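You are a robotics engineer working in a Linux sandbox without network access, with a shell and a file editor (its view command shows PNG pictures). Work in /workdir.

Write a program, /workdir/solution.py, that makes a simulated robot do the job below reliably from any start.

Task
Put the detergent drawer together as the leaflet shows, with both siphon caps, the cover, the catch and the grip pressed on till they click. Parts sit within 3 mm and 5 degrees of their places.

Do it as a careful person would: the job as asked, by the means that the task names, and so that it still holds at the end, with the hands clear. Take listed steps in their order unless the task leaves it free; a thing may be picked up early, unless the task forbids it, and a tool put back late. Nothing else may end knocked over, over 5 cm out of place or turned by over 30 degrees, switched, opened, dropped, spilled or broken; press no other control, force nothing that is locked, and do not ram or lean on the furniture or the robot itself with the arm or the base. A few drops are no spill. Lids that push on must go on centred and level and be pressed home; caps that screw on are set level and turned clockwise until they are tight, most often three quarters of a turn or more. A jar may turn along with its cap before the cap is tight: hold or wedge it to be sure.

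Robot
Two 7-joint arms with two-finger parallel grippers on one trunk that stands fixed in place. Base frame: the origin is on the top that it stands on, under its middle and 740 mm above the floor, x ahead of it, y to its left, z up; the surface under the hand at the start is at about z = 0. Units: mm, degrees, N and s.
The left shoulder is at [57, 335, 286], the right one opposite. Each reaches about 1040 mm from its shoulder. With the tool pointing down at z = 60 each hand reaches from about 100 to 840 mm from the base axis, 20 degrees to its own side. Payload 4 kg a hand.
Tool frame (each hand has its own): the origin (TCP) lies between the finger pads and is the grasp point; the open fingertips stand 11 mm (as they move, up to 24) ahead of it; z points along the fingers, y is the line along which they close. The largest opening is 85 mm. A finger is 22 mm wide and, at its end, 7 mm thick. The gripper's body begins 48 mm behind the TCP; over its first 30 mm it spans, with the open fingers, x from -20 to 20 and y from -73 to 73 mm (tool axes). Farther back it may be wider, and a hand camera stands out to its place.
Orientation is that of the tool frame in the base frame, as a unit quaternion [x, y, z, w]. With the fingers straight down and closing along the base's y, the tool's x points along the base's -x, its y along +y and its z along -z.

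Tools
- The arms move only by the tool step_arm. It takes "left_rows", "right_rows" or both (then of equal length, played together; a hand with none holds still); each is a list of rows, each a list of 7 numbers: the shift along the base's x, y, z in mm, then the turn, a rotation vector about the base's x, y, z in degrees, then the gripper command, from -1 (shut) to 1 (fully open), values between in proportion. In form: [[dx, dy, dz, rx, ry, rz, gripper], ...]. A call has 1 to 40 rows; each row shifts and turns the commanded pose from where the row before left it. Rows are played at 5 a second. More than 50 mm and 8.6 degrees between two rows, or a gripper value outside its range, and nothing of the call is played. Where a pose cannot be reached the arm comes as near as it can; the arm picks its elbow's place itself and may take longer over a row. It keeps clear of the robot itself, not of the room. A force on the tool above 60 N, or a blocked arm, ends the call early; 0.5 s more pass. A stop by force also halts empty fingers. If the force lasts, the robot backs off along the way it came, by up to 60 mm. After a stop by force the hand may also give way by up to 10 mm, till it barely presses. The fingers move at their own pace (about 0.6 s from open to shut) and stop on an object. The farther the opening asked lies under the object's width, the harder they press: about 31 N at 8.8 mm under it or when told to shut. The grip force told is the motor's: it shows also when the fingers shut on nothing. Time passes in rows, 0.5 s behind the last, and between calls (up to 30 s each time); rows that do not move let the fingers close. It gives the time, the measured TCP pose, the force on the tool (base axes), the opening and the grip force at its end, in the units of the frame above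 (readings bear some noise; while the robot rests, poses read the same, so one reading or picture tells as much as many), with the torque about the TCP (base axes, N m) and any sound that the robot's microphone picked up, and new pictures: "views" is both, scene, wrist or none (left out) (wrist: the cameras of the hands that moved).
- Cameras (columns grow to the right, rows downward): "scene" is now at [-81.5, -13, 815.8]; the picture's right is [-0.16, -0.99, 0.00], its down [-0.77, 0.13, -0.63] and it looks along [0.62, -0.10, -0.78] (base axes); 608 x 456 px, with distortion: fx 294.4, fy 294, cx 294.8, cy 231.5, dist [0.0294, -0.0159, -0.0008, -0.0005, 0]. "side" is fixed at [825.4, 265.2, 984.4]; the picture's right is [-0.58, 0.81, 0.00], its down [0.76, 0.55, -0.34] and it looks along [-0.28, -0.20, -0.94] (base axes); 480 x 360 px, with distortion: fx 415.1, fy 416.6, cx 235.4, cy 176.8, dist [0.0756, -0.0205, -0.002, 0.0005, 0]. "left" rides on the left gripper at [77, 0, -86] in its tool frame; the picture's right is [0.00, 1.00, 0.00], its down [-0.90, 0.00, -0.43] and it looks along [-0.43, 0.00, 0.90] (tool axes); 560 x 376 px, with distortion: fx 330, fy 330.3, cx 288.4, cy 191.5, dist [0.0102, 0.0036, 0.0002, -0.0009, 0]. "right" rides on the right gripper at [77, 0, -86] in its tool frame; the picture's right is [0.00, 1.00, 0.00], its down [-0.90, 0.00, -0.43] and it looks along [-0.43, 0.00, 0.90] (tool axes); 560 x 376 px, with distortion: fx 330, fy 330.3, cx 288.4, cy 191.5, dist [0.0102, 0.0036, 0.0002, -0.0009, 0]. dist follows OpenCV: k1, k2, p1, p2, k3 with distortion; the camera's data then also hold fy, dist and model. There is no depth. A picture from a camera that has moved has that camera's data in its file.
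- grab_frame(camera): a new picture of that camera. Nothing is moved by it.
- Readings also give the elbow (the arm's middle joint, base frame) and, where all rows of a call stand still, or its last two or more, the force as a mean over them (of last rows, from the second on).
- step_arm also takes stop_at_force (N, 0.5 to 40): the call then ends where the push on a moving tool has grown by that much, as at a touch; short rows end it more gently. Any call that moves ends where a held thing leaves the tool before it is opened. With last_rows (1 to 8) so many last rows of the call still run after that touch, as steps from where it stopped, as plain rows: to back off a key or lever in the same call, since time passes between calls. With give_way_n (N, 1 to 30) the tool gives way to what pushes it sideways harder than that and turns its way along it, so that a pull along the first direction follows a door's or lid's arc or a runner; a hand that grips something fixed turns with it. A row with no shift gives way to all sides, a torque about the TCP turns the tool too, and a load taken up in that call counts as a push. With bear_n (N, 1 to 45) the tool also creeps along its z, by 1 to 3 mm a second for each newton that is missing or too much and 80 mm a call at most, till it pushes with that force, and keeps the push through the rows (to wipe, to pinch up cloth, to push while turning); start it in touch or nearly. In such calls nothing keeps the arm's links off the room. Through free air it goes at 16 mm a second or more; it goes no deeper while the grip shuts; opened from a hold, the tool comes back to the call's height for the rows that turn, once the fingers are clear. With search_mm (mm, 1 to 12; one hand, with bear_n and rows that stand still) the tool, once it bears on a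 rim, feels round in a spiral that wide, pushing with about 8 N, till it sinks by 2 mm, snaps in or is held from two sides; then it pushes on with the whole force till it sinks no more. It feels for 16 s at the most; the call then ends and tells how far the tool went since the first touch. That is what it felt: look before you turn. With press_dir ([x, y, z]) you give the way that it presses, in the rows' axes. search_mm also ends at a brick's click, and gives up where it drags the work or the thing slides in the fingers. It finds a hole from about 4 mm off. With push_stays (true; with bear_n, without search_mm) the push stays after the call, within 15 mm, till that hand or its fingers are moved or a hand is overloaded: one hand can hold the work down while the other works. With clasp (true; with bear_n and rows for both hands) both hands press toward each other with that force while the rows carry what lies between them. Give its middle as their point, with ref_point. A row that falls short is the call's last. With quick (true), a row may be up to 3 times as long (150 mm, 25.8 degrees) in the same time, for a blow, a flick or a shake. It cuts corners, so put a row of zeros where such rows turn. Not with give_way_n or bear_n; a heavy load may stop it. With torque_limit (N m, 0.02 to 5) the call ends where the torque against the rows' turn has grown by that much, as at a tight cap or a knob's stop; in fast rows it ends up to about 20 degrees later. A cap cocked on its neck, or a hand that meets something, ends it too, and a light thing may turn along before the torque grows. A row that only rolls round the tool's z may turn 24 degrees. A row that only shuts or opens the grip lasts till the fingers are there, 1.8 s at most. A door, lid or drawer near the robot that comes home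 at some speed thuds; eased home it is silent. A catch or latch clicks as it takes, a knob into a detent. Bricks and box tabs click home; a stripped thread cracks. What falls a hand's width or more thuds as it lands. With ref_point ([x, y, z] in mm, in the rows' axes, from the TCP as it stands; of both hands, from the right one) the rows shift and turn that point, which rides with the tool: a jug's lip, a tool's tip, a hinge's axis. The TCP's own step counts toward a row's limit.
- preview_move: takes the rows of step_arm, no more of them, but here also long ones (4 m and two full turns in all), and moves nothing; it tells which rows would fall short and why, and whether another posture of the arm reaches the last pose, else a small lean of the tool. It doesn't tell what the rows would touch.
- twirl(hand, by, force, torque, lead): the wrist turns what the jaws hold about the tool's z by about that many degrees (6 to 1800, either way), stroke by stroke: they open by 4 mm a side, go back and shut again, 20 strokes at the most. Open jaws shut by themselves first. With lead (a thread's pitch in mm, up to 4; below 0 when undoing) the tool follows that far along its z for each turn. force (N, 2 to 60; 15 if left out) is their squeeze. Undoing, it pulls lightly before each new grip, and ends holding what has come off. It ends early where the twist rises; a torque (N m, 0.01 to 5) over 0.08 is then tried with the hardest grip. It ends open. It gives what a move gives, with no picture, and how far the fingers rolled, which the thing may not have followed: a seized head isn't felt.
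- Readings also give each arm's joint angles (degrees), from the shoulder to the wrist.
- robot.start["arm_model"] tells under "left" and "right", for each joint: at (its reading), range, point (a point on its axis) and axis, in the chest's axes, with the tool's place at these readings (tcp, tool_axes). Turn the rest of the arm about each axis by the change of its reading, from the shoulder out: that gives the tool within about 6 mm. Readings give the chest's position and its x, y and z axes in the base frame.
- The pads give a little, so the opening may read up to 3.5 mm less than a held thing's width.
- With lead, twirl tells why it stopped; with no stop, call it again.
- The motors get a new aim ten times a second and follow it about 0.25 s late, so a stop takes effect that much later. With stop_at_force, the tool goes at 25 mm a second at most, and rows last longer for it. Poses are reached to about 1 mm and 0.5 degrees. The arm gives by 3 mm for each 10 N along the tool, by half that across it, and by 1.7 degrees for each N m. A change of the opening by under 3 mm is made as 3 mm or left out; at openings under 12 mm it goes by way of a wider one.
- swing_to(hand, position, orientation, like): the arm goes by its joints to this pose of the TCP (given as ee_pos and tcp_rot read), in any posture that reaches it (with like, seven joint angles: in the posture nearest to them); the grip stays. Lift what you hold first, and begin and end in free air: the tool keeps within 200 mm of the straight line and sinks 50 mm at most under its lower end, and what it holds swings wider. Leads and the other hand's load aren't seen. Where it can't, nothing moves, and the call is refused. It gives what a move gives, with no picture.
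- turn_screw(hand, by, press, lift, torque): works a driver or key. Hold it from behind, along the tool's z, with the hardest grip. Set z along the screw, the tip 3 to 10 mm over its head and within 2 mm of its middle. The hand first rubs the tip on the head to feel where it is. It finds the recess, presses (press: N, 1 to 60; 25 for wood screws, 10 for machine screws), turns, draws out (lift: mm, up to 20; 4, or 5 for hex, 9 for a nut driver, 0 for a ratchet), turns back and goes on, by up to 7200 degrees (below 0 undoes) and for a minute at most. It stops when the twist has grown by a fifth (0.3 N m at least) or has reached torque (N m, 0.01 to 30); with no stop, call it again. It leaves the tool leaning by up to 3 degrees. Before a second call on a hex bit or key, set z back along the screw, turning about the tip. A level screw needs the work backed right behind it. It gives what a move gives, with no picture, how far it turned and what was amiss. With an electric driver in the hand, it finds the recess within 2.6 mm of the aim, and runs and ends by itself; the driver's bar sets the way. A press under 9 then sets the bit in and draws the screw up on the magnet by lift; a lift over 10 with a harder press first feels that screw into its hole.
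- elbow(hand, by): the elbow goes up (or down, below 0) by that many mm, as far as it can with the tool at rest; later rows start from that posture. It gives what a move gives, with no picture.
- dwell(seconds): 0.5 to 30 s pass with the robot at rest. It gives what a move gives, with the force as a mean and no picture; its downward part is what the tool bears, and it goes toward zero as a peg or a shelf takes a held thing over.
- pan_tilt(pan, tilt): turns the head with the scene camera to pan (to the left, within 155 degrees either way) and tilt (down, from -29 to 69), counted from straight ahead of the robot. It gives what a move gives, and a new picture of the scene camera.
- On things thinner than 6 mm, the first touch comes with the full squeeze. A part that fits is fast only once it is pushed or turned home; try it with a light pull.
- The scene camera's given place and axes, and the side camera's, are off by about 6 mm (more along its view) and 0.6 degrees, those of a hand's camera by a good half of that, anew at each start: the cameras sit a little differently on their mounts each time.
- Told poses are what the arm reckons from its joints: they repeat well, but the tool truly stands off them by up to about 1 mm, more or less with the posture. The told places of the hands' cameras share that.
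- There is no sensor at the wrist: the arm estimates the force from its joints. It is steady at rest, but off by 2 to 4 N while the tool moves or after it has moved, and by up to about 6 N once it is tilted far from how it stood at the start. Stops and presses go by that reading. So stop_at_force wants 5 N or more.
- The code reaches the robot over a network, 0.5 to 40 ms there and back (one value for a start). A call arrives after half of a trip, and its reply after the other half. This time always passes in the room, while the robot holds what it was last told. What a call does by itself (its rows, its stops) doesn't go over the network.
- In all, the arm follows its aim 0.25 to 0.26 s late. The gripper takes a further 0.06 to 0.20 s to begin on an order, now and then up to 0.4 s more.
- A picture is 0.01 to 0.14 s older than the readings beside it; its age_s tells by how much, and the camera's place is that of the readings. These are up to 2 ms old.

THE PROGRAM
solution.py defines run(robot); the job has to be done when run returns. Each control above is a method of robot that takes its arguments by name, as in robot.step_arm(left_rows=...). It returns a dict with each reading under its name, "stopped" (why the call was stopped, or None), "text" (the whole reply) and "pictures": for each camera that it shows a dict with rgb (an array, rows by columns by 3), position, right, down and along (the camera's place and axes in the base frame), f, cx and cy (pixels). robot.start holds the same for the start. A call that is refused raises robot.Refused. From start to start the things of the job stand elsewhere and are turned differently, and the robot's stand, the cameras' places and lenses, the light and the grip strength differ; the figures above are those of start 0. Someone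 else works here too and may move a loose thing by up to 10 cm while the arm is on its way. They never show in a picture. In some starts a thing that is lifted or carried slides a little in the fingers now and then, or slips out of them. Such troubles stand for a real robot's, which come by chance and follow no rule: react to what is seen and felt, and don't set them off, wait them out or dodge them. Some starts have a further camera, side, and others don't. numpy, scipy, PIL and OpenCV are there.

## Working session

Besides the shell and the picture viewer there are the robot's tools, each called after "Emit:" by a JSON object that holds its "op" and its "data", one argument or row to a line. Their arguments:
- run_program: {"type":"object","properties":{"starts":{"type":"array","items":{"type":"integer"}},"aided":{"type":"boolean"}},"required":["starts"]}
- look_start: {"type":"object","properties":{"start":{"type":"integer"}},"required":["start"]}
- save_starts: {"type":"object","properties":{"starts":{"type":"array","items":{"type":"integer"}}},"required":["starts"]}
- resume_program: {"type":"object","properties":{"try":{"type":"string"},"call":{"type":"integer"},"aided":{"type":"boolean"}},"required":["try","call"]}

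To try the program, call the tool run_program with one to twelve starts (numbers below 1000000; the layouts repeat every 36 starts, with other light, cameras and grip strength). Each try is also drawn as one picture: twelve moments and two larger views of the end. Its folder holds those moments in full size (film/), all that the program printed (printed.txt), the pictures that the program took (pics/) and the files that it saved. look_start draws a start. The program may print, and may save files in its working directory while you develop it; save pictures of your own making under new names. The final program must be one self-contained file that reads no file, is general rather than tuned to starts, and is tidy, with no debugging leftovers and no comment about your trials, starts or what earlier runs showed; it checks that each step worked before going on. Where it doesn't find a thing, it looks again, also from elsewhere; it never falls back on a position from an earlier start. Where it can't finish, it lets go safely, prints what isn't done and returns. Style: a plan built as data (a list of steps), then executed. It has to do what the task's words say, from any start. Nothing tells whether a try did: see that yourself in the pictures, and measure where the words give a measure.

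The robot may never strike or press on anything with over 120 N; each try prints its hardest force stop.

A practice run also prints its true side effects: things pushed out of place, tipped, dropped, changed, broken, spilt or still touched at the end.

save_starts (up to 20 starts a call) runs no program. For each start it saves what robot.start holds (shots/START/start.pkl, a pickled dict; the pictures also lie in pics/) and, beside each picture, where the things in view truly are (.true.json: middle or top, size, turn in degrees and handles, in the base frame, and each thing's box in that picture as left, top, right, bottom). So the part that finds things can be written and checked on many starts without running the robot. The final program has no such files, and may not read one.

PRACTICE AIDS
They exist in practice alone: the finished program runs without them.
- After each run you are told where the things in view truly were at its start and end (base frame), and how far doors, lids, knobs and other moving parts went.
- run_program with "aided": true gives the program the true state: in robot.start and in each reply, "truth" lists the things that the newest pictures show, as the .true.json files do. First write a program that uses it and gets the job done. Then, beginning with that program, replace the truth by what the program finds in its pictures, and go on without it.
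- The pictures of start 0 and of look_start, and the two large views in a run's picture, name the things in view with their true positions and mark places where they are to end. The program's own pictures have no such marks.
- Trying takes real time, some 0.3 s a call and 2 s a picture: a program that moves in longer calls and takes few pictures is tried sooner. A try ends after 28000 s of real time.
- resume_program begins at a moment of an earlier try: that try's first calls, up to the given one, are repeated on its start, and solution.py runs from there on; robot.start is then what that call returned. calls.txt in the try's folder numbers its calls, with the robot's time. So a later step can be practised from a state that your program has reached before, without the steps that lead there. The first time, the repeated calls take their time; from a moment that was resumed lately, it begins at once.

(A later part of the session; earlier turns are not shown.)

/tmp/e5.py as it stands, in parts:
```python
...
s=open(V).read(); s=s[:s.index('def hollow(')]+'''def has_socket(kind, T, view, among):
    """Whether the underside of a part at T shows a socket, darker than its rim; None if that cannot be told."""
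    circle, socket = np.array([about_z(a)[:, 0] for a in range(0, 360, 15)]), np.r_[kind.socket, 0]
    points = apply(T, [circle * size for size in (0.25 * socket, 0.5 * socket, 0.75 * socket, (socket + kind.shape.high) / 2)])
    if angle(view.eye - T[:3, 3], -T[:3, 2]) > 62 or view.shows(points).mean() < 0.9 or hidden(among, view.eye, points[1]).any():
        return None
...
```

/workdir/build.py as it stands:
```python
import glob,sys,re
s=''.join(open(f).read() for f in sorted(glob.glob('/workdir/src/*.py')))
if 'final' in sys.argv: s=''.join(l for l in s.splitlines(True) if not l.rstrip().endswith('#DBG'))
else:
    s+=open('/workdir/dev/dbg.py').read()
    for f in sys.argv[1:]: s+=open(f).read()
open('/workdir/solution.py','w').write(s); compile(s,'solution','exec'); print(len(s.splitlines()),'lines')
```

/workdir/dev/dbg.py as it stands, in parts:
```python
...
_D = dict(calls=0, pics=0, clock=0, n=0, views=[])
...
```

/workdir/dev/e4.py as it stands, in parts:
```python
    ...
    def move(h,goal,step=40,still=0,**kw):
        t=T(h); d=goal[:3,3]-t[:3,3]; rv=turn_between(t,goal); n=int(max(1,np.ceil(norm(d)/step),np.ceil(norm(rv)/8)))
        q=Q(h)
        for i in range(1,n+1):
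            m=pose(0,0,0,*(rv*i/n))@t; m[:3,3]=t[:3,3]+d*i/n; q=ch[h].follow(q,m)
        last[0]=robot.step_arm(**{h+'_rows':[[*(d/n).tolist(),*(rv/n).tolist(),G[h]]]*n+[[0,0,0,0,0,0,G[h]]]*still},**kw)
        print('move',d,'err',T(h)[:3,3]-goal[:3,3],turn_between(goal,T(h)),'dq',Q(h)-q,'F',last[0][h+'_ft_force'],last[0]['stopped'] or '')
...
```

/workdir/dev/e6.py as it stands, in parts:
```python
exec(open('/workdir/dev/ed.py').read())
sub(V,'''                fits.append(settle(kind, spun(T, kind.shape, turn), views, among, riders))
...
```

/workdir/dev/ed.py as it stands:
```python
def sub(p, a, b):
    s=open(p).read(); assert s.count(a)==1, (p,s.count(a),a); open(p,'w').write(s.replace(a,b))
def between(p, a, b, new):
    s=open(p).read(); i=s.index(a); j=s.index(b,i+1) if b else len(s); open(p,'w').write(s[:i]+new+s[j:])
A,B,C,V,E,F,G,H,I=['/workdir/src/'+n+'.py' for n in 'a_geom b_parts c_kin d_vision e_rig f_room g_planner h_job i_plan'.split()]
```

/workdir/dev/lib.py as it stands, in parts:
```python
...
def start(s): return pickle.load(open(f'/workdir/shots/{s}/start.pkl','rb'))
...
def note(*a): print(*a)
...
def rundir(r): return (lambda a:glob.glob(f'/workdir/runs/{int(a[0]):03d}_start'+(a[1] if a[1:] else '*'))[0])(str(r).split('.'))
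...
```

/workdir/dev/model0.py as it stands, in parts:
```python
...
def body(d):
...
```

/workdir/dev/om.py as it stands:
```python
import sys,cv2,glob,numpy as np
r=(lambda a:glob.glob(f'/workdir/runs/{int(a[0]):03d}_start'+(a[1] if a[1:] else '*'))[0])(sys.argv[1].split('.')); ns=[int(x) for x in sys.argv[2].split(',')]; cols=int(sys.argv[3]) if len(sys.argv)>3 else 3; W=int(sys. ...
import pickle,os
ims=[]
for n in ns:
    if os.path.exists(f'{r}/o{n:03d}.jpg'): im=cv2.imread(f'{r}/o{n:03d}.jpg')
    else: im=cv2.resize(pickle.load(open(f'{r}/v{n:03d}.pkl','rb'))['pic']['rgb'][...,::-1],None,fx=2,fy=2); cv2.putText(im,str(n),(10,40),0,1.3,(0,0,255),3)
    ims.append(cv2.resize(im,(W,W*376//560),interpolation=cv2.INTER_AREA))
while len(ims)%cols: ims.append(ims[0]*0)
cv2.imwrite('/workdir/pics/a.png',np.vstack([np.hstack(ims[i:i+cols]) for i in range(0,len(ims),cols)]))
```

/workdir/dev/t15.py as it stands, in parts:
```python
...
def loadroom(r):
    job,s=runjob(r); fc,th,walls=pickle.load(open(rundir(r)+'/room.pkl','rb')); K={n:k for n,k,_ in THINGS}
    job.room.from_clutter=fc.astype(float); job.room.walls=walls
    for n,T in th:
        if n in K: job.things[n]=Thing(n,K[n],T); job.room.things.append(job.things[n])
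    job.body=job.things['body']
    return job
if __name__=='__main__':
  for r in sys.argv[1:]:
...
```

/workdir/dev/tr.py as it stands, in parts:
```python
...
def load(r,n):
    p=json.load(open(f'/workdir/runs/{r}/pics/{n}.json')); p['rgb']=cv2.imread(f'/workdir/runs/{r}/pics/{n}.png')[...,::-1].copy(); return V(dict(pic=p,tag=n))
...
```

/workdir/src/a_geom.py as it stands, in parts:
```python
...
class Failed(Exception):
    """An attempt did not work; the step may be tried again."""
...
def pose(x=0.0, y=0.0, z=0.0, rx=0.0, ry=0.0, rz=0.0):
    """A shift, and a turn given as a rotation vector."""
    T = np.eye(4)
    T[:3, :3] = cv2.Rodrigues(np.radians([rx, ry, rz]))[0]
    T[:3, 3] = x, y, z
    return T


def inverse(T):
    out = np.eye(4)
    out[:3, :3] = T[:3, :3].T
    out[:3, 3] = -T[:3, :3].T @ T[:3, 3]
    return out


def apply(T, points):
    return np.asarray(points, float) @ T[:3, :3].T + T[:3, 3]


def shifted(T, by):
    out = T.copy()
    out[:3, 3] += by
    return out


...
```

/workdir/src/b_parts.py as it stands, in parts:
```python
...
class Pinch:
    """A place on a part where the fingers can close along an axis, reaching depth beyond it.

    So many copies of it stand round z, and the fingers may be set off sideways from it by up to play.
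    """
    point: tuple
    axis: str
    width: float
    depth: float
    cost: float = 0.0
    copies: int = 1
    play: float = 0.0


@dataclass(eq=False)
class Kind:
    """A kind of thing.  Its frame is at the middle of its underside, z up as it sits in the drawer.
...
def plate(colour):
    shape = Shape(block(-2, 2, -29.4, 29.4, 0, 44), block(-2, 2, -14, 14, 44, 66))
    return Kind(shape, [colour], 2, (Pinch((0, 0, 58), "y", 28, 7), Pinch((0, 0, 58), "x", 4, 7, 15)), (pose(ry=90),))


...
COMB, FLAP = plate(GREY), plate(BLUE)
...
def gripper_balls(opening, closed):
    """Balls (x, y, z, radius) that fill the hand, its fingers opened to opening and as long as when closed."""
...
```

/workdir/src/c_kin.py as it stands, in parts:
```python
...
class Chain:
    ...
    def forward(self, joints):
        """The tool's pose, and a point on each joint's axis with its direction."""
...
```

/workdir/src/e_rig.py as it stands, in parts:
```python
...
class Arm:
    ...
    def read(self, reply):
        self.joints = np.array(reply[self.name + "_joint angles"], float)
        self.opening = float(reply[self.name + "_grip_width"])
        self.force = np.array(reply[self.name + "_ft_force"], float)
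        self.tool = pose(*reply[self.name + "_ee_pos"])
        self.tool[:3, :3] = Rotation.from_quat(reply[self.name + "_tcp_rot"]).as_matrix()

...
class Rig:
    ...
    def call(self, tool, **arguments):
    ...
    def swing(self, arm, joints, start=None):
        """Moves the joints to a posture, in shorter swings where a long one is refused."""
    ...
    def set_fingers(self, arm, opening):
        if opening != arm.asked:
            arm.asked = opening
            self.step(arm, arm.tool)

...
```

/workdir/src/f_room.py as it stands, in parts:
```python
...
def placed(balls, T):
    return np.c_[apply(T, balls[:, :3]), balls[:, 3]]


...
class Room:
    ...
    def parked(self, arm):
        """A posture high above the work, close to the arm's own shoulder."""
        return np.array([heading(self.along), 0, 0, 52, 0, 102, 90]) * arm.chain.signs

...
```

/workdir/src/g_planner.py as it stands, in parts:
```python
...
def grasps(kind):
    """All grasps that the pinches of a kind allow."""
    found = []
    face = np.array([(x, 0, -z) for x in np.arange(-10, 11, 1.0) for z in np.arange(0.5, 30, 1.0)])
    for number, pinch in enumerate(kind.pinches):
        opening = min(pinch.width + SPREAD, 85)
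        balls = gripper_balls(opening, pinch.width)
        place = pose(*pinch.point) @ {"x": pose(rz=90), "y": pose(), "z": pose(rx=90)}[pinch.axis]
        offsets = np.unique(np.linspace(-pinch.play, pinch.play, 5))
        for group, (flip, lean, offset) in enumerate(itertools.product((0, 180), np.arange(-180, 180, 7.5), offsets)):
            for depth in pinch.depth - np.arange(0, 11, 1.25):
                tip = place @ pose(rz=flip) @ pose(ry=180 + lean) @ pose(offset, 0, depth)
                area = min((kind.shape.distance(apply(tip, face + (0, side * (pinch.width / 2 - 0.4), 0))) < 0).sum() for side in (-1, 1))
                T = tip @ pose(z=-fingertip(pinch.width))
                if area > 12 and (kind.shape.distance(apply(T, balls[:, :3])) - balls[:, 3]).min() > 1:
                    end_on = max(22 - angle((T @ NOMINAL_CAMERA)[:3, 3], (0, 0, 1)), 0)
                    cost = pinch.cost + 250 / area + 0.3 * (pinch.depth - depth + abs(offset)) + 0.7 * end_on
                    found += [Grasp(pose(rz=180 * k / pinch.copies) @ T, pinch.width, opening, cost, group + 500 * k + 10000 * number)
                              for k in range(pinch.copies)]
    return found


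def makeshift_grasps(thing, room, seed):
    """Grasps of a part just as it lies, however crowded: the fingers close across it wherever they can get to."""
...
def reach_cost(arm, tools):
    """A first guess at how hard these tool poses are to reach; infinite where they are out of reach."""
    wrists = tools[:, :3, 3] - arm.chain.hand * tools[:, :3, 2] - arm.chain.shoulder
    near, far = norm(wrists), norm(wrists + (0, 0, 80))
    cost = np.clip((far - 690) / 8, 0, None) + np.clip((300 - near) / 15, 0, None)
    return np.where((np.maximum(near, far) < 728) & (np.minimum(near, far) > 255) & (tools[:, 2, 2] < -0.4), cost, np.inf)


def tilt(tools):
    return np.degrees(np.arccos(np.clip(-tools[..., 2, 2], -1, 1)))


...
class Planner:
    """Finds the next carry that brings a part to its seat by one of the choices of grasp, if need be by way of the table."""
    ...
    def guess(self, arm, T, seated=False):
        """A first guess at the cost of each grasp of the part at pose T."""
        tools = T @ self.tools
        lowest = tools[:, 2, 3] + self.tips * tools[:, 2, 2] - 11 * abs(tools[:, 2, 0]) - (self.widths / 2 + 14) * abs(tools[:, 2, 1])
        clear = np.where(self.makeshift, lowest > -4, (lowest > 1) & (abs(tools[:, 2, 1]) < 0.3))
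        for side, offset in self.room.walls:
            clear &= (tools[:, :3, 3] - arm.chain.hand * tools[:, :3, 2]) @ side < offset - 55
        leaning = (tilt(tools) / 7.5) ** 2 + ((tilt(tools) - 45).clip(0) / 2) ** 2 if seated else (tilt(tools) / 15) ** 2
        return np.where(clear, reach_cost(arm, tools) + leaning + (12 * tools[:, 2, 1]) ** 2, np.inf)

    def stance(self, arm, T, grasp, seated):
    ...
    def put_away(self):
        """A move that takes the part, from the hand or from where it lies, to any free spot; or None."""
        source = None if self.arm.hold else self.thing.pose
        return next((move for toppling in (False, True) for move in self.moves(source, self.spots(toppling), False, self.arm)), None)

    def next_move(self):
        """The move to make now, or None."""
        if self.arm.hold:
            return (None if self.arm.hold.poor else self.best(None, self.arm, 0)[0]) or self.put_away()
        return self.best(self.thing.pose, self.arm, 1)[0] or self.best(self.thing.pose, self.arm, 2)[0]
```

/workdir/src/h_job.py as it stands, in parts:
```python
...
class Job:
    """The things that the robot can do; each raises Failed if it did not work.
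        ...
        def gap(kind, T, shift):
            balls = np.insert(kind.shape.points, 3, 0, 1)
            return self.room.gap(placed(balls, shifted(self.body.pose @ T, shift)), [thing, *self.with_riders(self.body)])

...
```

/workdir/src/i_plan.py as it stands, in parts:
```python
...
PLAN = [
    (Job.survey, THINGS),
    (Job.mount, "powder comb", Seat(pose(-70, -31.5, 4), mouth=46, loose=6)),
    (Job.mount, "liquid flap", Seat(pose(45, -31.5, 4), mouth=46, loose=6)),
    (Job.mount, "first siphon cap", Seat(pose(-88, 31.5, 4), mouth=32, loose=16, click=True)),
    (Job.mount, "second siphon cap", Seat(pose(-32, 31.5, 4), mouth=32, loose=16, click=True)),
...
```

```bash
cd /workdir && for s in 3 5; do echo == $s; grep "DROP\|TROUBLE\|tumbled\|MOVE\|gripped\|Traceback\|END\|   TRUE [a-z]\|set down\|>>" runs/023_start$s/log.txt | sed 's/array//g' | awk '/DROP/{f=42} f>0{print; f--}' | cut -c1-150 | tail -n 62; done
```

```text
== 3
[70 155s] DROP liquid flap [ 32.99 -50.88 137.75]
[72 158s] TROUBLE the liquid flap was dropped for a test
[98 196s] tumbled [(0.53, 137, ([341., 352.,  77.]), 115), (0.57, 157, ([352., 346.,  59.]), 156), (0.49, 55, ([348., 348.,  69.]), 76)]
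[98 196s]    TRUE liquid flap [349.0, 348.0, 60.0] 78 -131.0
[98 196s] MOVE liquid flap left 6 6 4.59 18.59 True False [307.59 465.87  66.01]
[104 232s] gripped 4.1 4.59 [-0.53  0.27 -0.41] [-1.2  1.3  1.9]
[118 262s] set down [ 0.15  0.19 -1.8 ] [1.2 1.5 1.1]
[122 265s] MOVE liquid flap left 1 1 66.44 80.44 True False [334.7 466.4   2. ]
[130 310s] gripped 66.0 66.44 [-0.63 -0.64 -0.48] [0.2 1.3 0.8]
[142 325s] set down [ 0.32  0.52 -1.97] [-0.3  1.3  0.8]
[146 329s] MOVE liquid flap left 1 1 66.44 80.44 True False [334.7 466.4   2. ]
[152 356s] gripped 66.0 66.44 [ 0.12 -0.47 -0.63] [-0.4  1.3  1.3]
[164 370s] set down [ 0.18  0.19 -1.75] [0.4 1.1 2.2]
[168 374s] MOVE liquid flap left 1 1 66.44 80.44 True False [334.7 466.4   2. ]
[174 402s] gripped 66.0 66.44 [ 0.42  0.82 -0.1 ] [0.8 1.1 0.4]
[186 418s] set down [ 0.41 -0.03 -1.28] [-0.2  0.4  2.1]
[190 421s] MOVE liquid flap left 1 1 66.44 80.44 True False [334.7 466.4   2. ]
[196 448s] gripped 66.0 66.44 [ 0.24 -0.31 -0.57] [ 0.7  1.5 -0.2]
[208 463s] set down [ 0.48  0.06 -1.64] [0.3 0.5 1.3]
[210 466s] TROUBLE the liquid flap has not got to its seat
[212 467s] MOVE liquid flap left 1 1 66.44 80.44 True False [334.7 466.4   2. ]
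[218 496s] gripped 66.0 66.44 [ 0.36  0.06 -0.25] [0.6 0.7 0.4]
[230 511s] set down [ 0.41  0.8  -1.23] [0.8 1.4 1.8]
[234 515s] MOVE liquid flap left 1 1 66.44 80.44 True False [334.7 466.4   2. ]
[240 544s] gripped 65.6 66.44 [-0.38 -0.64 -0.82] [-0.1  0.9  0.6]
[252 560s] set down [ 0.74  0.22 -1.88] [-0.6  1.1  2.1]
[256 563s] MOVE liquid flap left 1 1 66.44 80.44 True False [317.02 484.07   2.  ]
[262 597s] gripped 66.0 66.44 [0.01 0.38 0.05] [-0.1  1.5  1.4]
[274 614s] set down [ 0.65  0.06 -1.98] [0.6 0.9 2.5]
[278 618s] MOVE liquid flap left 1 1 66.44 80.44 True False [317.02 484.07   2.  ]
[284 648s] gripped 65.6 66.44 [-0.29 -0.7  -1.36] [0.3 1.3 3.1]
[296 664s] set down [ 0.75  0.75 -1.88] [-0.2  1.1  0.3]
[300 668s] MOVE liquid flap left 1 1 66.44 80.44 True False [317.02 484.07   2.  ]
[306 698s] gripped 66.0 66.44 [ 0.32  0.27 -0.27] [0.4 1.6 0.4]
[318 713s] set down [ 0.19  0.51 -1.51] [0.2 0.8 1.4]
[320 716s] TROUBLE the liquid flap has not got to its seat
[322 717s] MOVE liquid flap left 1 1 66.44 80.44 True False [317.02 484.07   2.  ]
[328 745s] gripped 66.0 66.44 [-0.26 -0.12 -0.6 ] [0.7 2.1 0.6]
[340 760s] set down [ 0.63  0.81 -0.38] [0.6 2.4 1.9]
[344 764s] MOVE liquid flap left 1 1 66.44 80.44 True False [317.02 484.07   2.  ]
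[350 796s] gripped 66.0 66.44 [ 0.03 -0.66 -0.38] [1.6 2.7 0.3]
[362 811s] set down [ 1.39 -0.53 -1.62] [0.1 1.8 1.4]
== 5
[397 905s]   >> step_arm None snap
[398 906s] MOVE softener cover left 0 0 10 24 False True [571.92  92.92  44.45]
[408 918s] gripped 10.1 10 [ 0.29 -0.2  -0.51] [-0.9 -0.4  1.4]
[413 924s]   >> swing_to stopped (left hand): the held thing left the tool; the commanded pose is now the measured one thud
[413 924s] TROUBLE the softener cover has left the fingers
[416 927s] MOVE softener cover left 0 0 10 24 False True [571.92  92.92  44.45]
[424 936s] gripped 10.1 10 [-0.02  0.34 -0.38] [-2.5  0.9  1.4]
[433 948s] DROP softener cover [-52.62  43.57 180.43]
[434 949s]   >> step_arm None thud
[435 950s] TROUBLE the softener cover was dropped for a test
[466 994s] tumbled [(0.73, 1166, ([616., 107.,  57.]), 153), (0.69, 964, ([615., 106.,  59.]), 147), (0.67, 938, ([616., 106.,  54.]), 155)]
[466 994s]    TRUE softener cover [615.0, 106.0, 58.0] 152 -110.0
[466 994s] MOVE softener cover left 17 17 63.19 77.19 True False [430.8  148.86  26.94]
[472 1036s] gripped 32.8 63.19 [  0.49  10.07 -14.95] [ 0.5 -1.2 26.2]
[479 1047s]   >> swing_to stopped (left hand): the held thing left the tool; the commanded pose is now the measured one None
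[479 1047s] TROUBLE the softener cover has left the fingers
[499 1076s] tumbled [(0.9, 1683, ([599., 106.,  62.]), 0), (0.9, 1684, ([599., 106.,  62.]), 0), (0.9, 1683, ([599., 106.,  62.]), 0)]
[499 1076s]    TRUE softener cover [598.0, 106.0, 63.0] 0 -137.0
[499 1076s] MOVE softener cover left 0 0 10 24 False True [578.69  90.8   44.7 ]
[505 1097s] gripped 10.1 10 [-0.36 -0.31  0.48] [0.1 2.1 2. ]
[530 1137s]   >> step_arm None snap
[531 1139s] MOVE release catch left 0 0 23.7 37.7 False True [589.47 210.62  39.64]
[539 1153s] gripped 23.6 23.7 [-0.13  0.3  -0.13] [0.  1.6 2.4]
[564 1189s]   >> step_arm None snap
[565 1191s] MOVE front panel left 0 0 14 28 False True [629.02 282.78   0.55]
[573 1208s] gripped 13.7 14 [ 0.27 -0.02 -1.2 ] [-1.9  2.   1.4]
[583 1222s] DROP front panel [128.6    9.86 145.25]
[585 1224s]   >> dwell None thud, thud
[585 1224s] TROUBLE the front panel was dropped for a test
[617 1268s] tumbled [(0.29, -318, ([525., 423.,  34.]), 18), (0.1, -424, ([516., 424.,  55.]), 46), (0.08, -542, ([537., 423.,  58.]), 137)]
[617 1268s]    TRUE drawer front panel [110.0, 120.0, -729.0] 90 -107.0
[649 1334s] tumbled [(0.36, -230, ([661.,  99.,  33.]), 15), (0.44, -27, ([645., 186.,  32.]), 73), (0.36, -288, ([662., 103.,  44.]), 15)]
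[649 1334s]    TRUE drawer front panel [110.0, 120.0, -729.0] 90 -107.0
[667 1377s] TROUBLE the front panel is nowhere to be seen
[690 1411s] tumbled [(0.29, -385, ([661., 423.,  34.]), 19), (0.12, -526, ([600., 419.,  63.]), 64), (0.15, -649, ([539., 420.,  42.]), 153)]
[690 1411s]    TRUE drawer front panel [110.0, 120.0, -729.0] 90 -107.0
[721 1481s] tumbled [(0.47, 33, ([646., 107.,  23.]), 133), (0.38, -69, ([654., 102.,  10.]), 80), (0.37, -236, ([640., 103.,  39.]), 47)]
[721 1481s]    TRUE drawer front panel [110.0, 120.0, -729.0] 90 -107.0
[739 1524s] TROUBLE the front panel is nowhere to be seen
[762 1555s] tumbled [(0.11, -437, ([528., 417.,  69.]), 127), (0.1, -491, ([527., 422.,  60.]), 36), (0.25, -502, ([576., 402.,  98.]), 10)]
[762 1555s]    TRUE drawer front panel [110.0, 120.0, -729.0] 90 -107.0
[793 1624s] tumbled [(0.3, -212, ([645., 156.,  11.]), 102), (0.33, -310, ([655., 104.,  21.]), 123), (0.29, -378, ([611., 251.,  34.]), 175)]
[793 1624s]    TRUE drawer front panel [110.0, 120.0, -729.0] 90 -107.0
[811 1658s] TROUBLE the front panel is nowhere to be seen
[834 1692s] tumbled [(0.29, -411, ([651., 424.,  34.]), 19), (0.11, -503, ([584., 418.,  75.]), 95), (0.1, -500, ([546., 418.,  71.]), 128)]
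[834 1692s]    TRUE drawer front panel [110.0, 120.0, -729.0] 90 -107.0
[865 1768s] tumbled [(0.58, 299, ([651., 156.,  26.]), 130), (0.69, 100, ([642., 109.,  11.]), 90), (0.52, 112, ([646., 105.,  21.]), 57)]
[865 1768s]    TRUE drawer front panel [110.0, 120.0, -729.0] 90 -107.0
[865 1768s] TROUBLE the front panel cannot be gripped as it lies
[880 1825s] tumbled [(0.62, 457, ([651., 155.,  24.]), 131), (0.57, 222, ([651., 104.,  33.]), 95), (0.62, 245, ([653., 107.,  11.]), 82)]
[880 1825s]    TRUE drawer front panel [110.0, 120.0, -729.0] 90 -107.0
[880 1825s] TROUBLE the front panel cannot be gripped as it lies
[895 1879s] tumbled [(0.61, 426, ([651., 155.,  23.]), 131), (0.46, 15, ([653., 102.,  40.]), 89), (0.51, 124, ([653., 105.,  30.]), 48)]
[895 1879s]    TRUE drawer front panel [110.0, 120.0, -729.0] 90 -107.0
[895 1879s] TROUBLE the front panel cannot be gripped as it lies
[910 1933s] tumbled [(0.61, 391, ([651., 155.,  24.]), 130), (0.33, -230, ([647., 111.,  25.]), 56), (0.37, -316, ([632., 107.,  65.]), 154)]
[910 1933s]    TRUE drawer front panel [110.0, 120.0, -729.0] 90 -107.0
[910 1933s] TROUBLE the front panel cannot be gripped as it lies
[925 1987s] tumbled [(0.61, 415, ([651., 155.,  23.]), 131), (0.41, -93, ([656., 105.,  27.]), 91), (0.36, -264, ([644., 153.,  31.]), 136)]
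[925 1987s]    TRUE drawer front panel [110.0, 120.0, -729.0] 90 -107.0
[925 1987s] TROUBLE the front panel cannot be gripped as it lies
[927 2020s] END cpu 722.67 pics 199
```

```bash
cd /workdir && grep -A6 "\[11[89] \|\[12[0-2] \|\[14[2-6] " runs/023_start3/log.txt | grep -v TRUE | head -20 | cut -c1-200; cat > dev/t36.py <<'EOF'
exec(open('/workdir/dev/t15.py').read().split("if __name__")[0])
job=loadroom('23.3')
for arm in job.rig.arms: arm.joints=job.room.parked(arm); arm.tool=arm.chain.forward(arm.joints)[0]
th=job.things['liquid flap']; seat=PLAN[2][2]
T=pose(rz=30)@FLAP.rests[1]; th.pose=shifted(T,np.r_[310,490,0]-apply(T,FLAP.shape.middle)*(1,1,0))
P=Planner(job.room,th,grasps(FLAP),job.body,seat,job.arm,[])
for arm in job.rig.arms:
    c=P.guess(arm,th.pose)+P.costs; s=np.min(P.seat_costs[arm],0)
    print(arm.name,np.isfinite(c).sum(),np.isfinite(s).sum(),np.isfinite(c+s).sum())
    o=np.argsort(c+s)[:np.isfinite(c+s).sum()]
    for g in o[:8]: print(round(c[g]),round(s[g]),round(tilt(th.pose@P.tools[g])),P.widths[g],bool(P.stance(arm,th.pose,g,False)),[bool(P.stance(arm,S,g,True)) for S in P.seats])
t=time.time(); m=P.next_move(); print(m and (m.arm.name,m.seated,m.cost,m.target[:3,3]),time.time()-t)
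EOF
python dev/t36.py
```

```text
[118 262s] set down [ 0.15  0.19 -1.8 ] [1.2 1.5 1.1]
[122 265s] detect stand []
[122 265s] detect liquid flap [(0.84, 176, array([328., 487.,   2.]))]
[122 265s]   (view 25 )
[122 265s] MOVE liquid flap left 1 1 66.44 80.44 True False [334.7 466.4   2. ]
[130 310s] gripped 66.0 66.44 [-0.63 -0.64 -0.48] [0.2 1.3 0.8]
[133 312s] measure 0.97 0.92 371 [-2.58 -3.79  0.05] [-0.   -0.32  0.11] -0.49
[133 312s]   (view 26 )
--
[142 325s] set down [ 0.32  0.52 -1.97] [-0.3  1.3  0.8]
[146 329s] detect stand []
[146 329s] detect liquid flap [(0.91, 253, array([318., 495.,   2.]))]
[146 329s]   (view 29 )
[146 329s] MOVE liquid flap left 1 1 66.44 80.44 True False [334.7 466.4   2. ]
[152 356s] gripped 66.0 66.44 [ 0.12 -0.47 -0.63] [-0.4  1.3  1.3]
[155 358s] measure 1.0 0.94 318 [ 2.16  2.12 -0.57] [-0.01  0.26 -0.12] -1.05
[155 358s]   (view 30 )
left 8 600 0
right 0 492 0
None 1.6366991996765137
```

```bash
cd /workdir && cat > /tmp/e7.py <<'EOF'
exec(open('/workdir/dev/ed.py').read())
sub(B,'''    So many copies of it stand round z, and the fingers may be set off sideways from it by up to play.
''','''    So many copies of it stand round z, the fingers may be set off sideways from it by up to play, and each pad has
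    to touch more than area.
''')
sub(B,'''    play: float = 0.0
''','''    play: float = 0.0
    area: float = 12.0
''')
sub(B,'''    return Kind(shape, [colour], 2, (Pinch((0, 0, 58), "y", 28, 7), Pinch((0, 0, 58), "x", 4, 7, 15)), (pose(ry=90),))
''','''    pinches = Pinch((0, 0, 58), "y", 28, 7), Pinch((0, 0, 58), "x", 4, 7, 15), Pinch((0, 0, 58), "y", 28, 2.2, 15, play=11, area=7)
    return Kind(shape, [colour], 2, pinches, (pose(ry=90),))
''')
sub(G,'''np.arange(-10, 11, 1.0)''','''np.arange(-10.5, 11, 1.0)''')
sub(G,'if area > 12 and','if area > pinch.area and')
sub(G,'''(lowest > 1) & (abs(tools[:, 2, 1]) < 0.3))''','''(lowest > -0.2) & (abs(tools[:, 2, 1]) < 0.3))''')
sub(G,'''        return np.where(clear, reach_cost(arm, tools) + leaning + (12 * tools[:, 2, 1]) ** 2, np.inf)
''','''        return np.where(clear, reach_cost(arm, tools) + leaning + (12 * tools[:, 2, 1]) ** 2 + 8 * (lowest < 1), np.inf)
''')
EOF
python /tmp/e7.py; python dev/t36.py
```

```text
left 89 1510 26
65 16 60 28 False [True, False]
59 25 52 28 False [True, False]
62 25 52 28 False [True, False]
52 36 45 28 False [True, False]
53 36 45 28 False [True, False]
80 16 60 28 False [True, False]
61 36 45 28 False [True, False]
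72 25 52 28 False [True, False]
right 12 1308 0
('left', True, np.float64(119.88341726930192), array([340.62, 349.87,   3.41])) 0.5155847072601318
```

```bash
cd /workdir && ls runs/023_start[124]/tumbled* | tr '\n' ' '; cat > dev/t37.py <<'EOF'
exec(open('/workdir/dev/t15.py').read().split("if __name__")[0])
def loadcase(r,k=-1):
    job=loadroom(r); d=pickle.load(open(sorted(glob.glob(rundir(r)+'/tumbled*.pkl'))[k],'rb'))
    for n,T in d['things']:
        if n in job.things: job.things[n].pose=T
    for arm in job.rig.arms: arm.joints=job.room.parked(arm); arm.tool=arm.chain.forward(arm.joints)[0]
    return job,job.things[d['name']]
if __name__=='__main__':
  for r in ('23.1','23.2','23.4'):
    job,th=loadcase(r); B=inverse(job.body.pose); print(r,apply(B,th.middle),(B@th.pose)[:3,2])
    t=time.time(); ch=makeshift_grasps(th,job.room,0); print(len(ch),round(time.time()-t,1))
    for g in ch[:4]:
        T=th.pose@g.tool; print('  ',round(g.cost,1),round(g.width,1),round(g.opening,1),(B@T)[:3,3],(B@T)[:3,2],(B@T)[:3,1],round(job.room.gap(placed(gripper_balls(g.opening,g.width),T),[th]),1))
    if ch:
        m=Planner(job.room,th,ch,job.body,PLAN[3][2],job.arm,[]).put_away(); print('   move',m and (m.arm.name,round(m.grasp.cost)))
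EOF
python dev/t37.py; python dev/om.py 23.1 $(grep -B1 -m1 "cannot be" runs/023_start1/log.txt | grep -o "view [0-9]*" | head -1 | cut -d' ' -f2) 1 700; cp pics/a.png pics/b.png;  python dev/om.py 23.2 $(grep -B1 "cannot be" runs/023_start2/log.txt | grep -o "view [0-9]*" | sed -n 2p | cut -d' ' -f2) 1 700; python -c "
import cv2,numpy as np
cv2.imwrite('/workdir/pics/a.png',np.hstack([cv2.imread('/workdir/pics/b.png'),cv2.imread('/workdir/pics/a.png')]))"
```

```text
runs/023_start1/tumbled031.pkl runs/023_start1/tumbled035.pkl runs/023_start1/tumbled039.pkl runs/023_start1/tumbled043.pkl runs/023_start1/tumbled047.pkl runs/023_start1/tumbled051.pkl runs/023_start1/tumbled055.pkl runs/023_start1/tumbled059.pkl runs/023_start2/tumbled037.pkl runs/023_start2/tumbled041.pkl runs/023_start2/tumbled045.pkl runs/023_start2/tumbled049.pkl runs/023_start2/tumbled053.pkl runs/023_start2/tumbled057.pkl runs/023_start2/tumbled061.pkl runs/023_start2/tumbled065.pkl runs/023_start4/tumbled031.pkl runs/023_start4/tumbled041.pkl runs/023_start4/tumbled045.pkl runs/023_start4/tumbled049.pkl runs/023_start4/tumbled053.pkl runs/023_start4/tumbled057.pkl runs/023_start4/tumbled061.pkl runs/023_start4/tumbled065.pkl runs/023_start4/tumbled069.pkl 23.1 [-28.42  48.05  13.53] [-0.99  0.13 -0.08]
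0 22.2
23.2 [-80.17  49.76  10.36] [-1.    0.03  0.05]
0 25.3
23.4 [-55.05  48.16  12.91] [-0.99  0.13 -0.  ]
0 26.3
```

View /workdir/pics/a.png

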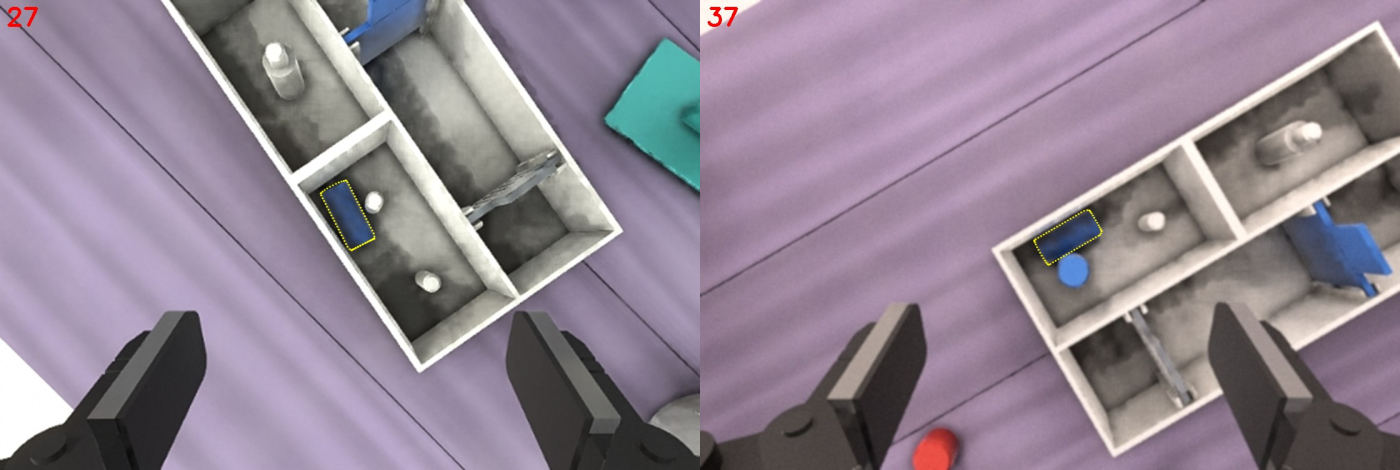

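```bash
cd /workdir && cat > dev/drop2.py <<'EOF'
_take = Job.take
def _slipping(self, thing, move):
    _take(self, thing, move)
    if 'rng' not in _D:
        _D['rng'] = np.random.default_rng(int(abs(self.rig.robot.start['left_joint angles'][0]) * 10 + abs(self.body.pose[0, 3])))
        names = [s[1] for s in PLAN[1:-1]]
        _D['drop'] = [_D['rng'].choice(names[:2])] + list(_D['rng'].choice(names[2:], 2, replace=False))
    rng, arm = _D['rng'], move.arm
    if thing.name not in _D['drop']: return
    _D['drop'].remove(thing.name)
    way = self.way(arm, move.leave.up)
    qs = np.vstack([np.linspace(a, b, 6)[1:] for a, b in zip([arm.joints] + way[:-1], way)])
    n = 0
    for k, q in enumerate(qs):
        p = apply(inverse(self.body.pose), arm.chain.forward(q)[0][:3, 3])
        if abs(p[0]) < 160 and abs(p[1]) < 100: break
        n = k
    k = rng.integers(0, n + 1)
    for q in way[:k // 5] + [qs[k]]: self.rig.swing(arm, q)
    note('DROP', thing.name, thing.middle)
    arm.hold = None; thing.astray = True
    self.rig.set_fingers(arm, min(arm.opening + 8, 85))
    self.rig.call('dwell', seconds=1)
    raise Failed(f"the {thing.name} was dropped for a test")
Job.take = _slipping
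EOF
python build.py dev/drop2.py
```

```text
2031 lines
```

Emit:
{"op": "run_program", "data": {
  "starts": [6,7,8,9,10,11],
  "aided": true
}}

```text
start 6: the program ran to its end; ended at 889 s after 510 calls; force stops 0; side effects: none; picture: runs/024_start6/film.png
truly, at the start (base frame, mm): detergent drawer body middle [501.0, 164.0, 26.0], turned 46.0 degrees; liquid flap middle [720.0, 25.0, 38.0], turned 175.0 degrees; powder comb middle [770.0, 20.0, 38.0], turned 175.0 degrees; drawer front panel middle [232.0, 159.0, 40.0], turned 88.0 degrees; siphon cap middle [748.0, -157.0, 9.0], turned -95.0 degrees; siphon cap middle [664.0, -93.0, 9.0], turned -73.0 degrees; softener cover middle [530.0, -57.0, 13.0], turned -155.0 degrees; release catch middle [278.0, -5.0, 10.0], turned -27.0 degrees; drawer grip middle [312.0, 61.0, 8.0], turned 86.0 degrees; detergent drawer leaflet middle [417.0, -275.0, 133.0], turned 167.0 degrees; slotted drying stand middle [745.0, 23.0, 9.0], turned 175.0 degrees
truly, at the end (base frame, mm): detergent drawer body middle [507.0, 170.0, 26.0], turned 46.0 degrees; liquid flap middle [558.0, 179.0, 37.0], turned -134.0 degrees; powder comb middle [478.0, 95.0, 37.0], turned -134.0 degrees; drawer front panel middle [595.0, 263.0, 41.0], turned 46.0 degrees; siphon cap middle [459.0, 166.0, 24.0], turned -120.0 degrees; siphon cap middle [420.0, 125.0, 24.0], turned -76.0 degrees; softener cover middle [440.0, 146.0, 58.0], turned -134.0 degrees; release catch middle [523.0, 232.0, 50.0], turned 143.0 degrees; drawer grip middle [598.0, 266.0, 79.0], turned 46.0 degrees

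start 7: the program ran to its end; ended at 963 s after 532 calls; force stops 0; side effects: none; picture: runs/024_start7/film.png
truly, at the start (base frame, mm): detergent drawer body middle [578.0, 123.0, 26.0], turned 95.0 degrees; liquid flap middle [715.0, 37.0, 38.0], turned -170.0 degrees; powder comb middle [764.0, 45.0, 38.0], turned -170.0 degrees; drawer front panel middle [276.0, 56.0, 40.0], turned 10.0 degrees; siphon cap middle [530.0, -59.0, 9.0], turned 111.0 degrees; siphon cap middle [821.0, -70.0, 9.0], turned 22.0 degrees; softener cover middle [629.0, -85.0, 13.0], turned 177.0 degrees; release catch middle [731.0, -128.0, 10.0], turned -32.0 degrees; drawer grip middle [406.0, -43.0, 8.0], turned 128.0 degrees; detergent drawer leaflet middle [523.0, -334.0, 133.0], turned 172.0 degrees; slotted drying stand middle [739.0, 41.0, 9.0], turned -170.0 degrees
truly, at the end (base frame, mm): detergent drawer body middle [580.0, 128.0, 26.0], turned 95.0 degrees; liquid flap middle [608.0, 172.0, 37.0], turned -85.0 degrees; powder comb middle [618.0, 57.0, 37.0], turned 95.0 degrees; drawer front panel middle [569.0, 255.0, 41.0], turned 95.0 degrees; siphon cap middle [557.0, 33.0, 24.0], turned 118.0 degrees; siphon cap middle [552.0, 89.0, 24.0], turned 80.0 degrees; softener cover middle [555.0, 61.0, 58.0], turned -85.0 degrees; release catch middle [544.0, 181.0, 50.0], turned 5.0 degrees; drawer grip middle [568.0, 260.0, 79.0], turned 95.0 degrees

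start 8: the program ran to its end; ended at 880 s after 483 calls; force stops 0; side effects: none; picture: runs/024_start8/film.png
truly, at the start (base frame, mm): detergent drawer body middle [510.0, 131.0, 26.0], turned 167.0 degrees; liquid flap middle [697.0, 92.0, 38.0], turned -171.0 degrees; powder comb middle [746.0, 100.0, 38.0], turned -171.0 degrees; drawer front panel middle [245.0, 184.0, 40.0], turned -122.0 degrees; siphon cap middle [814.0, 10.0, 9.0], turned 82.0 degrees; siphon cap middle [550.0, -62.0, 9.0], turned -180.0 degrees; softener cover middle [238.0, -84.0, 13.0], turned -15.0 degrees; release catch middle [604.0, -45.0, 10.0], turned -10.0 degrees; drawer grip middle [429.0, -35.0, 8.0], turned 114.0 degrees; detergent drawer leaflet middle [519.0, -293.0, 133.0], turned -172.0 degrees
truly, at the end (base frame, mm): detergent drawer body middle [513.0, 133.0, 26.0], turned 166.0 degrees; liquid flap middle [481.0, 173.0, 37.0], turned 166.0 degrees; powder comb middle [592.0, 146.0, 37.0], turned 166.0 degrees; drawer front panel middle [389.0, 163.0, 41.0], turned 166.0 degrees; siphon cap middle [541.0, 93.0, 24.0], turned 158.0 degrees; siphon cap middle [595.0, 80.0, 24.0], turned -90.0 degrees; softener cover middle [568.0, 87.0, 58.0], turned -14.0 degrees; release catch middle [451.0, 115.0, 50.0], turned -114.0 degrees; drawer grip middle [385.0, 164.0, 79.0], turned 167.0 degrees

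start 9: the program ran to its end; ended at 1094 s after 618 calls; force stops 0; side effects: none; picture: runs/024_start9/film.png
truly, at the start (base frame, mm): detergent drawer body middle [224.0, 527.0, 26.0], turned 180.0 degrees; liquid flap middle [524.0, 583.0, 38.0], turned -153.0 degrees; powder comb middle [569.0, 605.0, 38.0], turned -153.0 degrees; drawer front panel middle [294.0, 219.0, 40.0], turned 177.0 degrees; siphon cap middle [530.0, 456.0, 9.0], turned -178.0 degrees; siphon cap middle [646.0, 437.0, 9.0], turned -145.0 degrees; softener cover middle [441.0, 398.0, 13.0], turned 135.0 degrees; release catch middle [446.0, 620.0, 10.0], turned 104.0 degrees; drawer grip middle [367.0, 324.0, 8.0], turned 48.0 degrees; detergent drawer leaflet middle [522.0, 161.0, 133.0], turned -136.0 degrees; slotted drying stand middle [547.0, 594.0, 9.0], turned -153.0 degrees; medium bamboo cane middle [611.0, 683.0, 17.0], turned -135.0 degrees; thick bamboo cane middle [642.0, 714.0, 19.0], turned -135.0 degrees; thin bamboo cane middle [674.0, 745.0, 16.0], turned -135.0 degrees; cane rest middle [689.0, 760.0, 7.0], turned -135.0 degrees
truly, at the end (base frame, mm): detergent drawer body middle [225.0, 530.0, 26.0], turned -179.0 degrees; liquid flap middle [185.0, 560.0, 37.0], turned -179.0 degrees; powder comb middle [308.0, 563.0, 37.0], turned -179.0 degrees; drawer front panel middle [98.0, 529.0, 41.0], turned -179.0 degrees; siphon cap middle [318.0, 499.0, 24.0], turned 17.0 degrees; siphon cap middle [262.0, 499.0, 24.0], turned -16.0 degrees; softener cover middle [290.0, 499.0, 58.0], turned -179.0 degrees; release catch middle [170.0, 497.0, 50.0], turned -15.0 degrees; drawer grip middle [93.0, 529.0, 79.0], turned -179.0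 degrees

start 10: the program ran to its end; ended at 935 s after 485 calls; force stops 0; side effects: none; picture: runs/024_start10/film.png
truly, at the start (base frame, mm): detergent drawer body middle [432.0, 160.0, 26.0], turned 11.0 degrees; liquid flap middle [660.0, 11.0, 38.0], turned -161.0 degrees; powder comb middle [708.0, 27.0, 38.0], turned -161.0 degrees; drawer front panel middle [258.0, -20.0, 40.0], turned 9.0 degrees; siphon cap middle [537.0, -48.0, 9.0], turned -174.0 degrees; siphon cap middle [534.0, 32.0, 9.0], turned 103.0 degrees; softener cover middle [419.0, -21.0, 13.0], turned -164.0 degrees; release catch middle [602.0, 207.0, 10.0], turned -4.0 degrees; drawer grip middle [130.0, 17.0, 8.0], turned 35.0 degrees; detergent drawer leaflet middle [471.0, -293.0, 133.0], turned -176.0 degrees; slotted drying stand middle [684.0, 19.0, 9.0], turned -161.0 degrees
truly, at the end (base frame, mm): detergent drawer body middle [435.0, 162.0, 26.0], turned 11.0 degrees; liquid flap middle [480.0, 139.0, 37.0], turned -169.0 degrees; powder comb middle [367.0, 117.0, 37.0], turned -169.0 degrees; drawer front panel middle [258.0, -20.0, 40.0], turned 9.0 degrees; siphon cap middle [338.0, 175.0, 24.0], turned 12.0 degrees; siphon cap middle [393.0, 186.0, 24.0], turned 169.0 degrees; softener cover middle [366.0, 180.0, 58.0], turned -169.0 degrees; release catch middle [628.0, 165.0, 10.0], turned -48.0 degrees; drawer grip middle [130.0, 17.0, 8.0], turned 35.0 degrees
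Stopped, as the release catch lies otherwise than planned.  Not fitted: release catch, front panel, grip.

start 11: the program ran to its end; ended at 1192 s after 649 calls; force stops 0; side effects: none; picture: runs/024_start11/film.png
truly, at the start (base frame, mm): detergent drawer body middle [417.0, 113.0, 26.0], turned 101.0 degrees; liquid flap middle [689.0, 63.0, 38.0], turned 163.0 degrees; powder comb middle [737.0, 48.0, 38.0], turned 163.0 degrees; drawer front panel middle [223.0, 225.0, 40.0], turned -140.0 degrees; siphon cap middle [304.0, -118.0, 9.0], turned 18.0 degrees; siphon cap middle [501.0, -92.0, 9.0], turned -87.0 degrees; softener cover middle [577.0, 97.0, 13.0], turned -80.0 degrees; release catch middle [452.0, -96.0, 10.0], turned -146.0 degrees; drawer grip middle [218.0, -62.0, 8.0], turned 78.0 degrees; detergent drawer leaflet middle [441.0, -290.0, 133.0], turned 170.0 degrees; slotted drying stand middle [713.0, 55.0, 9.0], turned 163.0 degrees
truly, at the end (base frame, mm): detergent drawer body middle [417.0, 112.0, 26.0], turned 101.0 degrees; liquid flap middle [440.0, 157.0, 37.0], turned 101.0 degrees; powder comb middle [462.0, 44.0, 37.0], turned -79.0 degrees; drawer front panel middle [392.0, 236.0, 41.0], turned 101.0 degrees; siphon cap middle [392.0, 70.0, 24.0], turned -159.0 degrees; siphon cap middle [403.0, 15.0, 24.0], turned -95.0 degrees; softener cover middle [398.0, 43.0, 58.0], turned -79.0 degrees; release catch middle [375.0, 160.0, 50.0], turned -32.0 degrees; drawer grip middle [391.0, 240.0, 79.0], turned 101.0 degrees
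```

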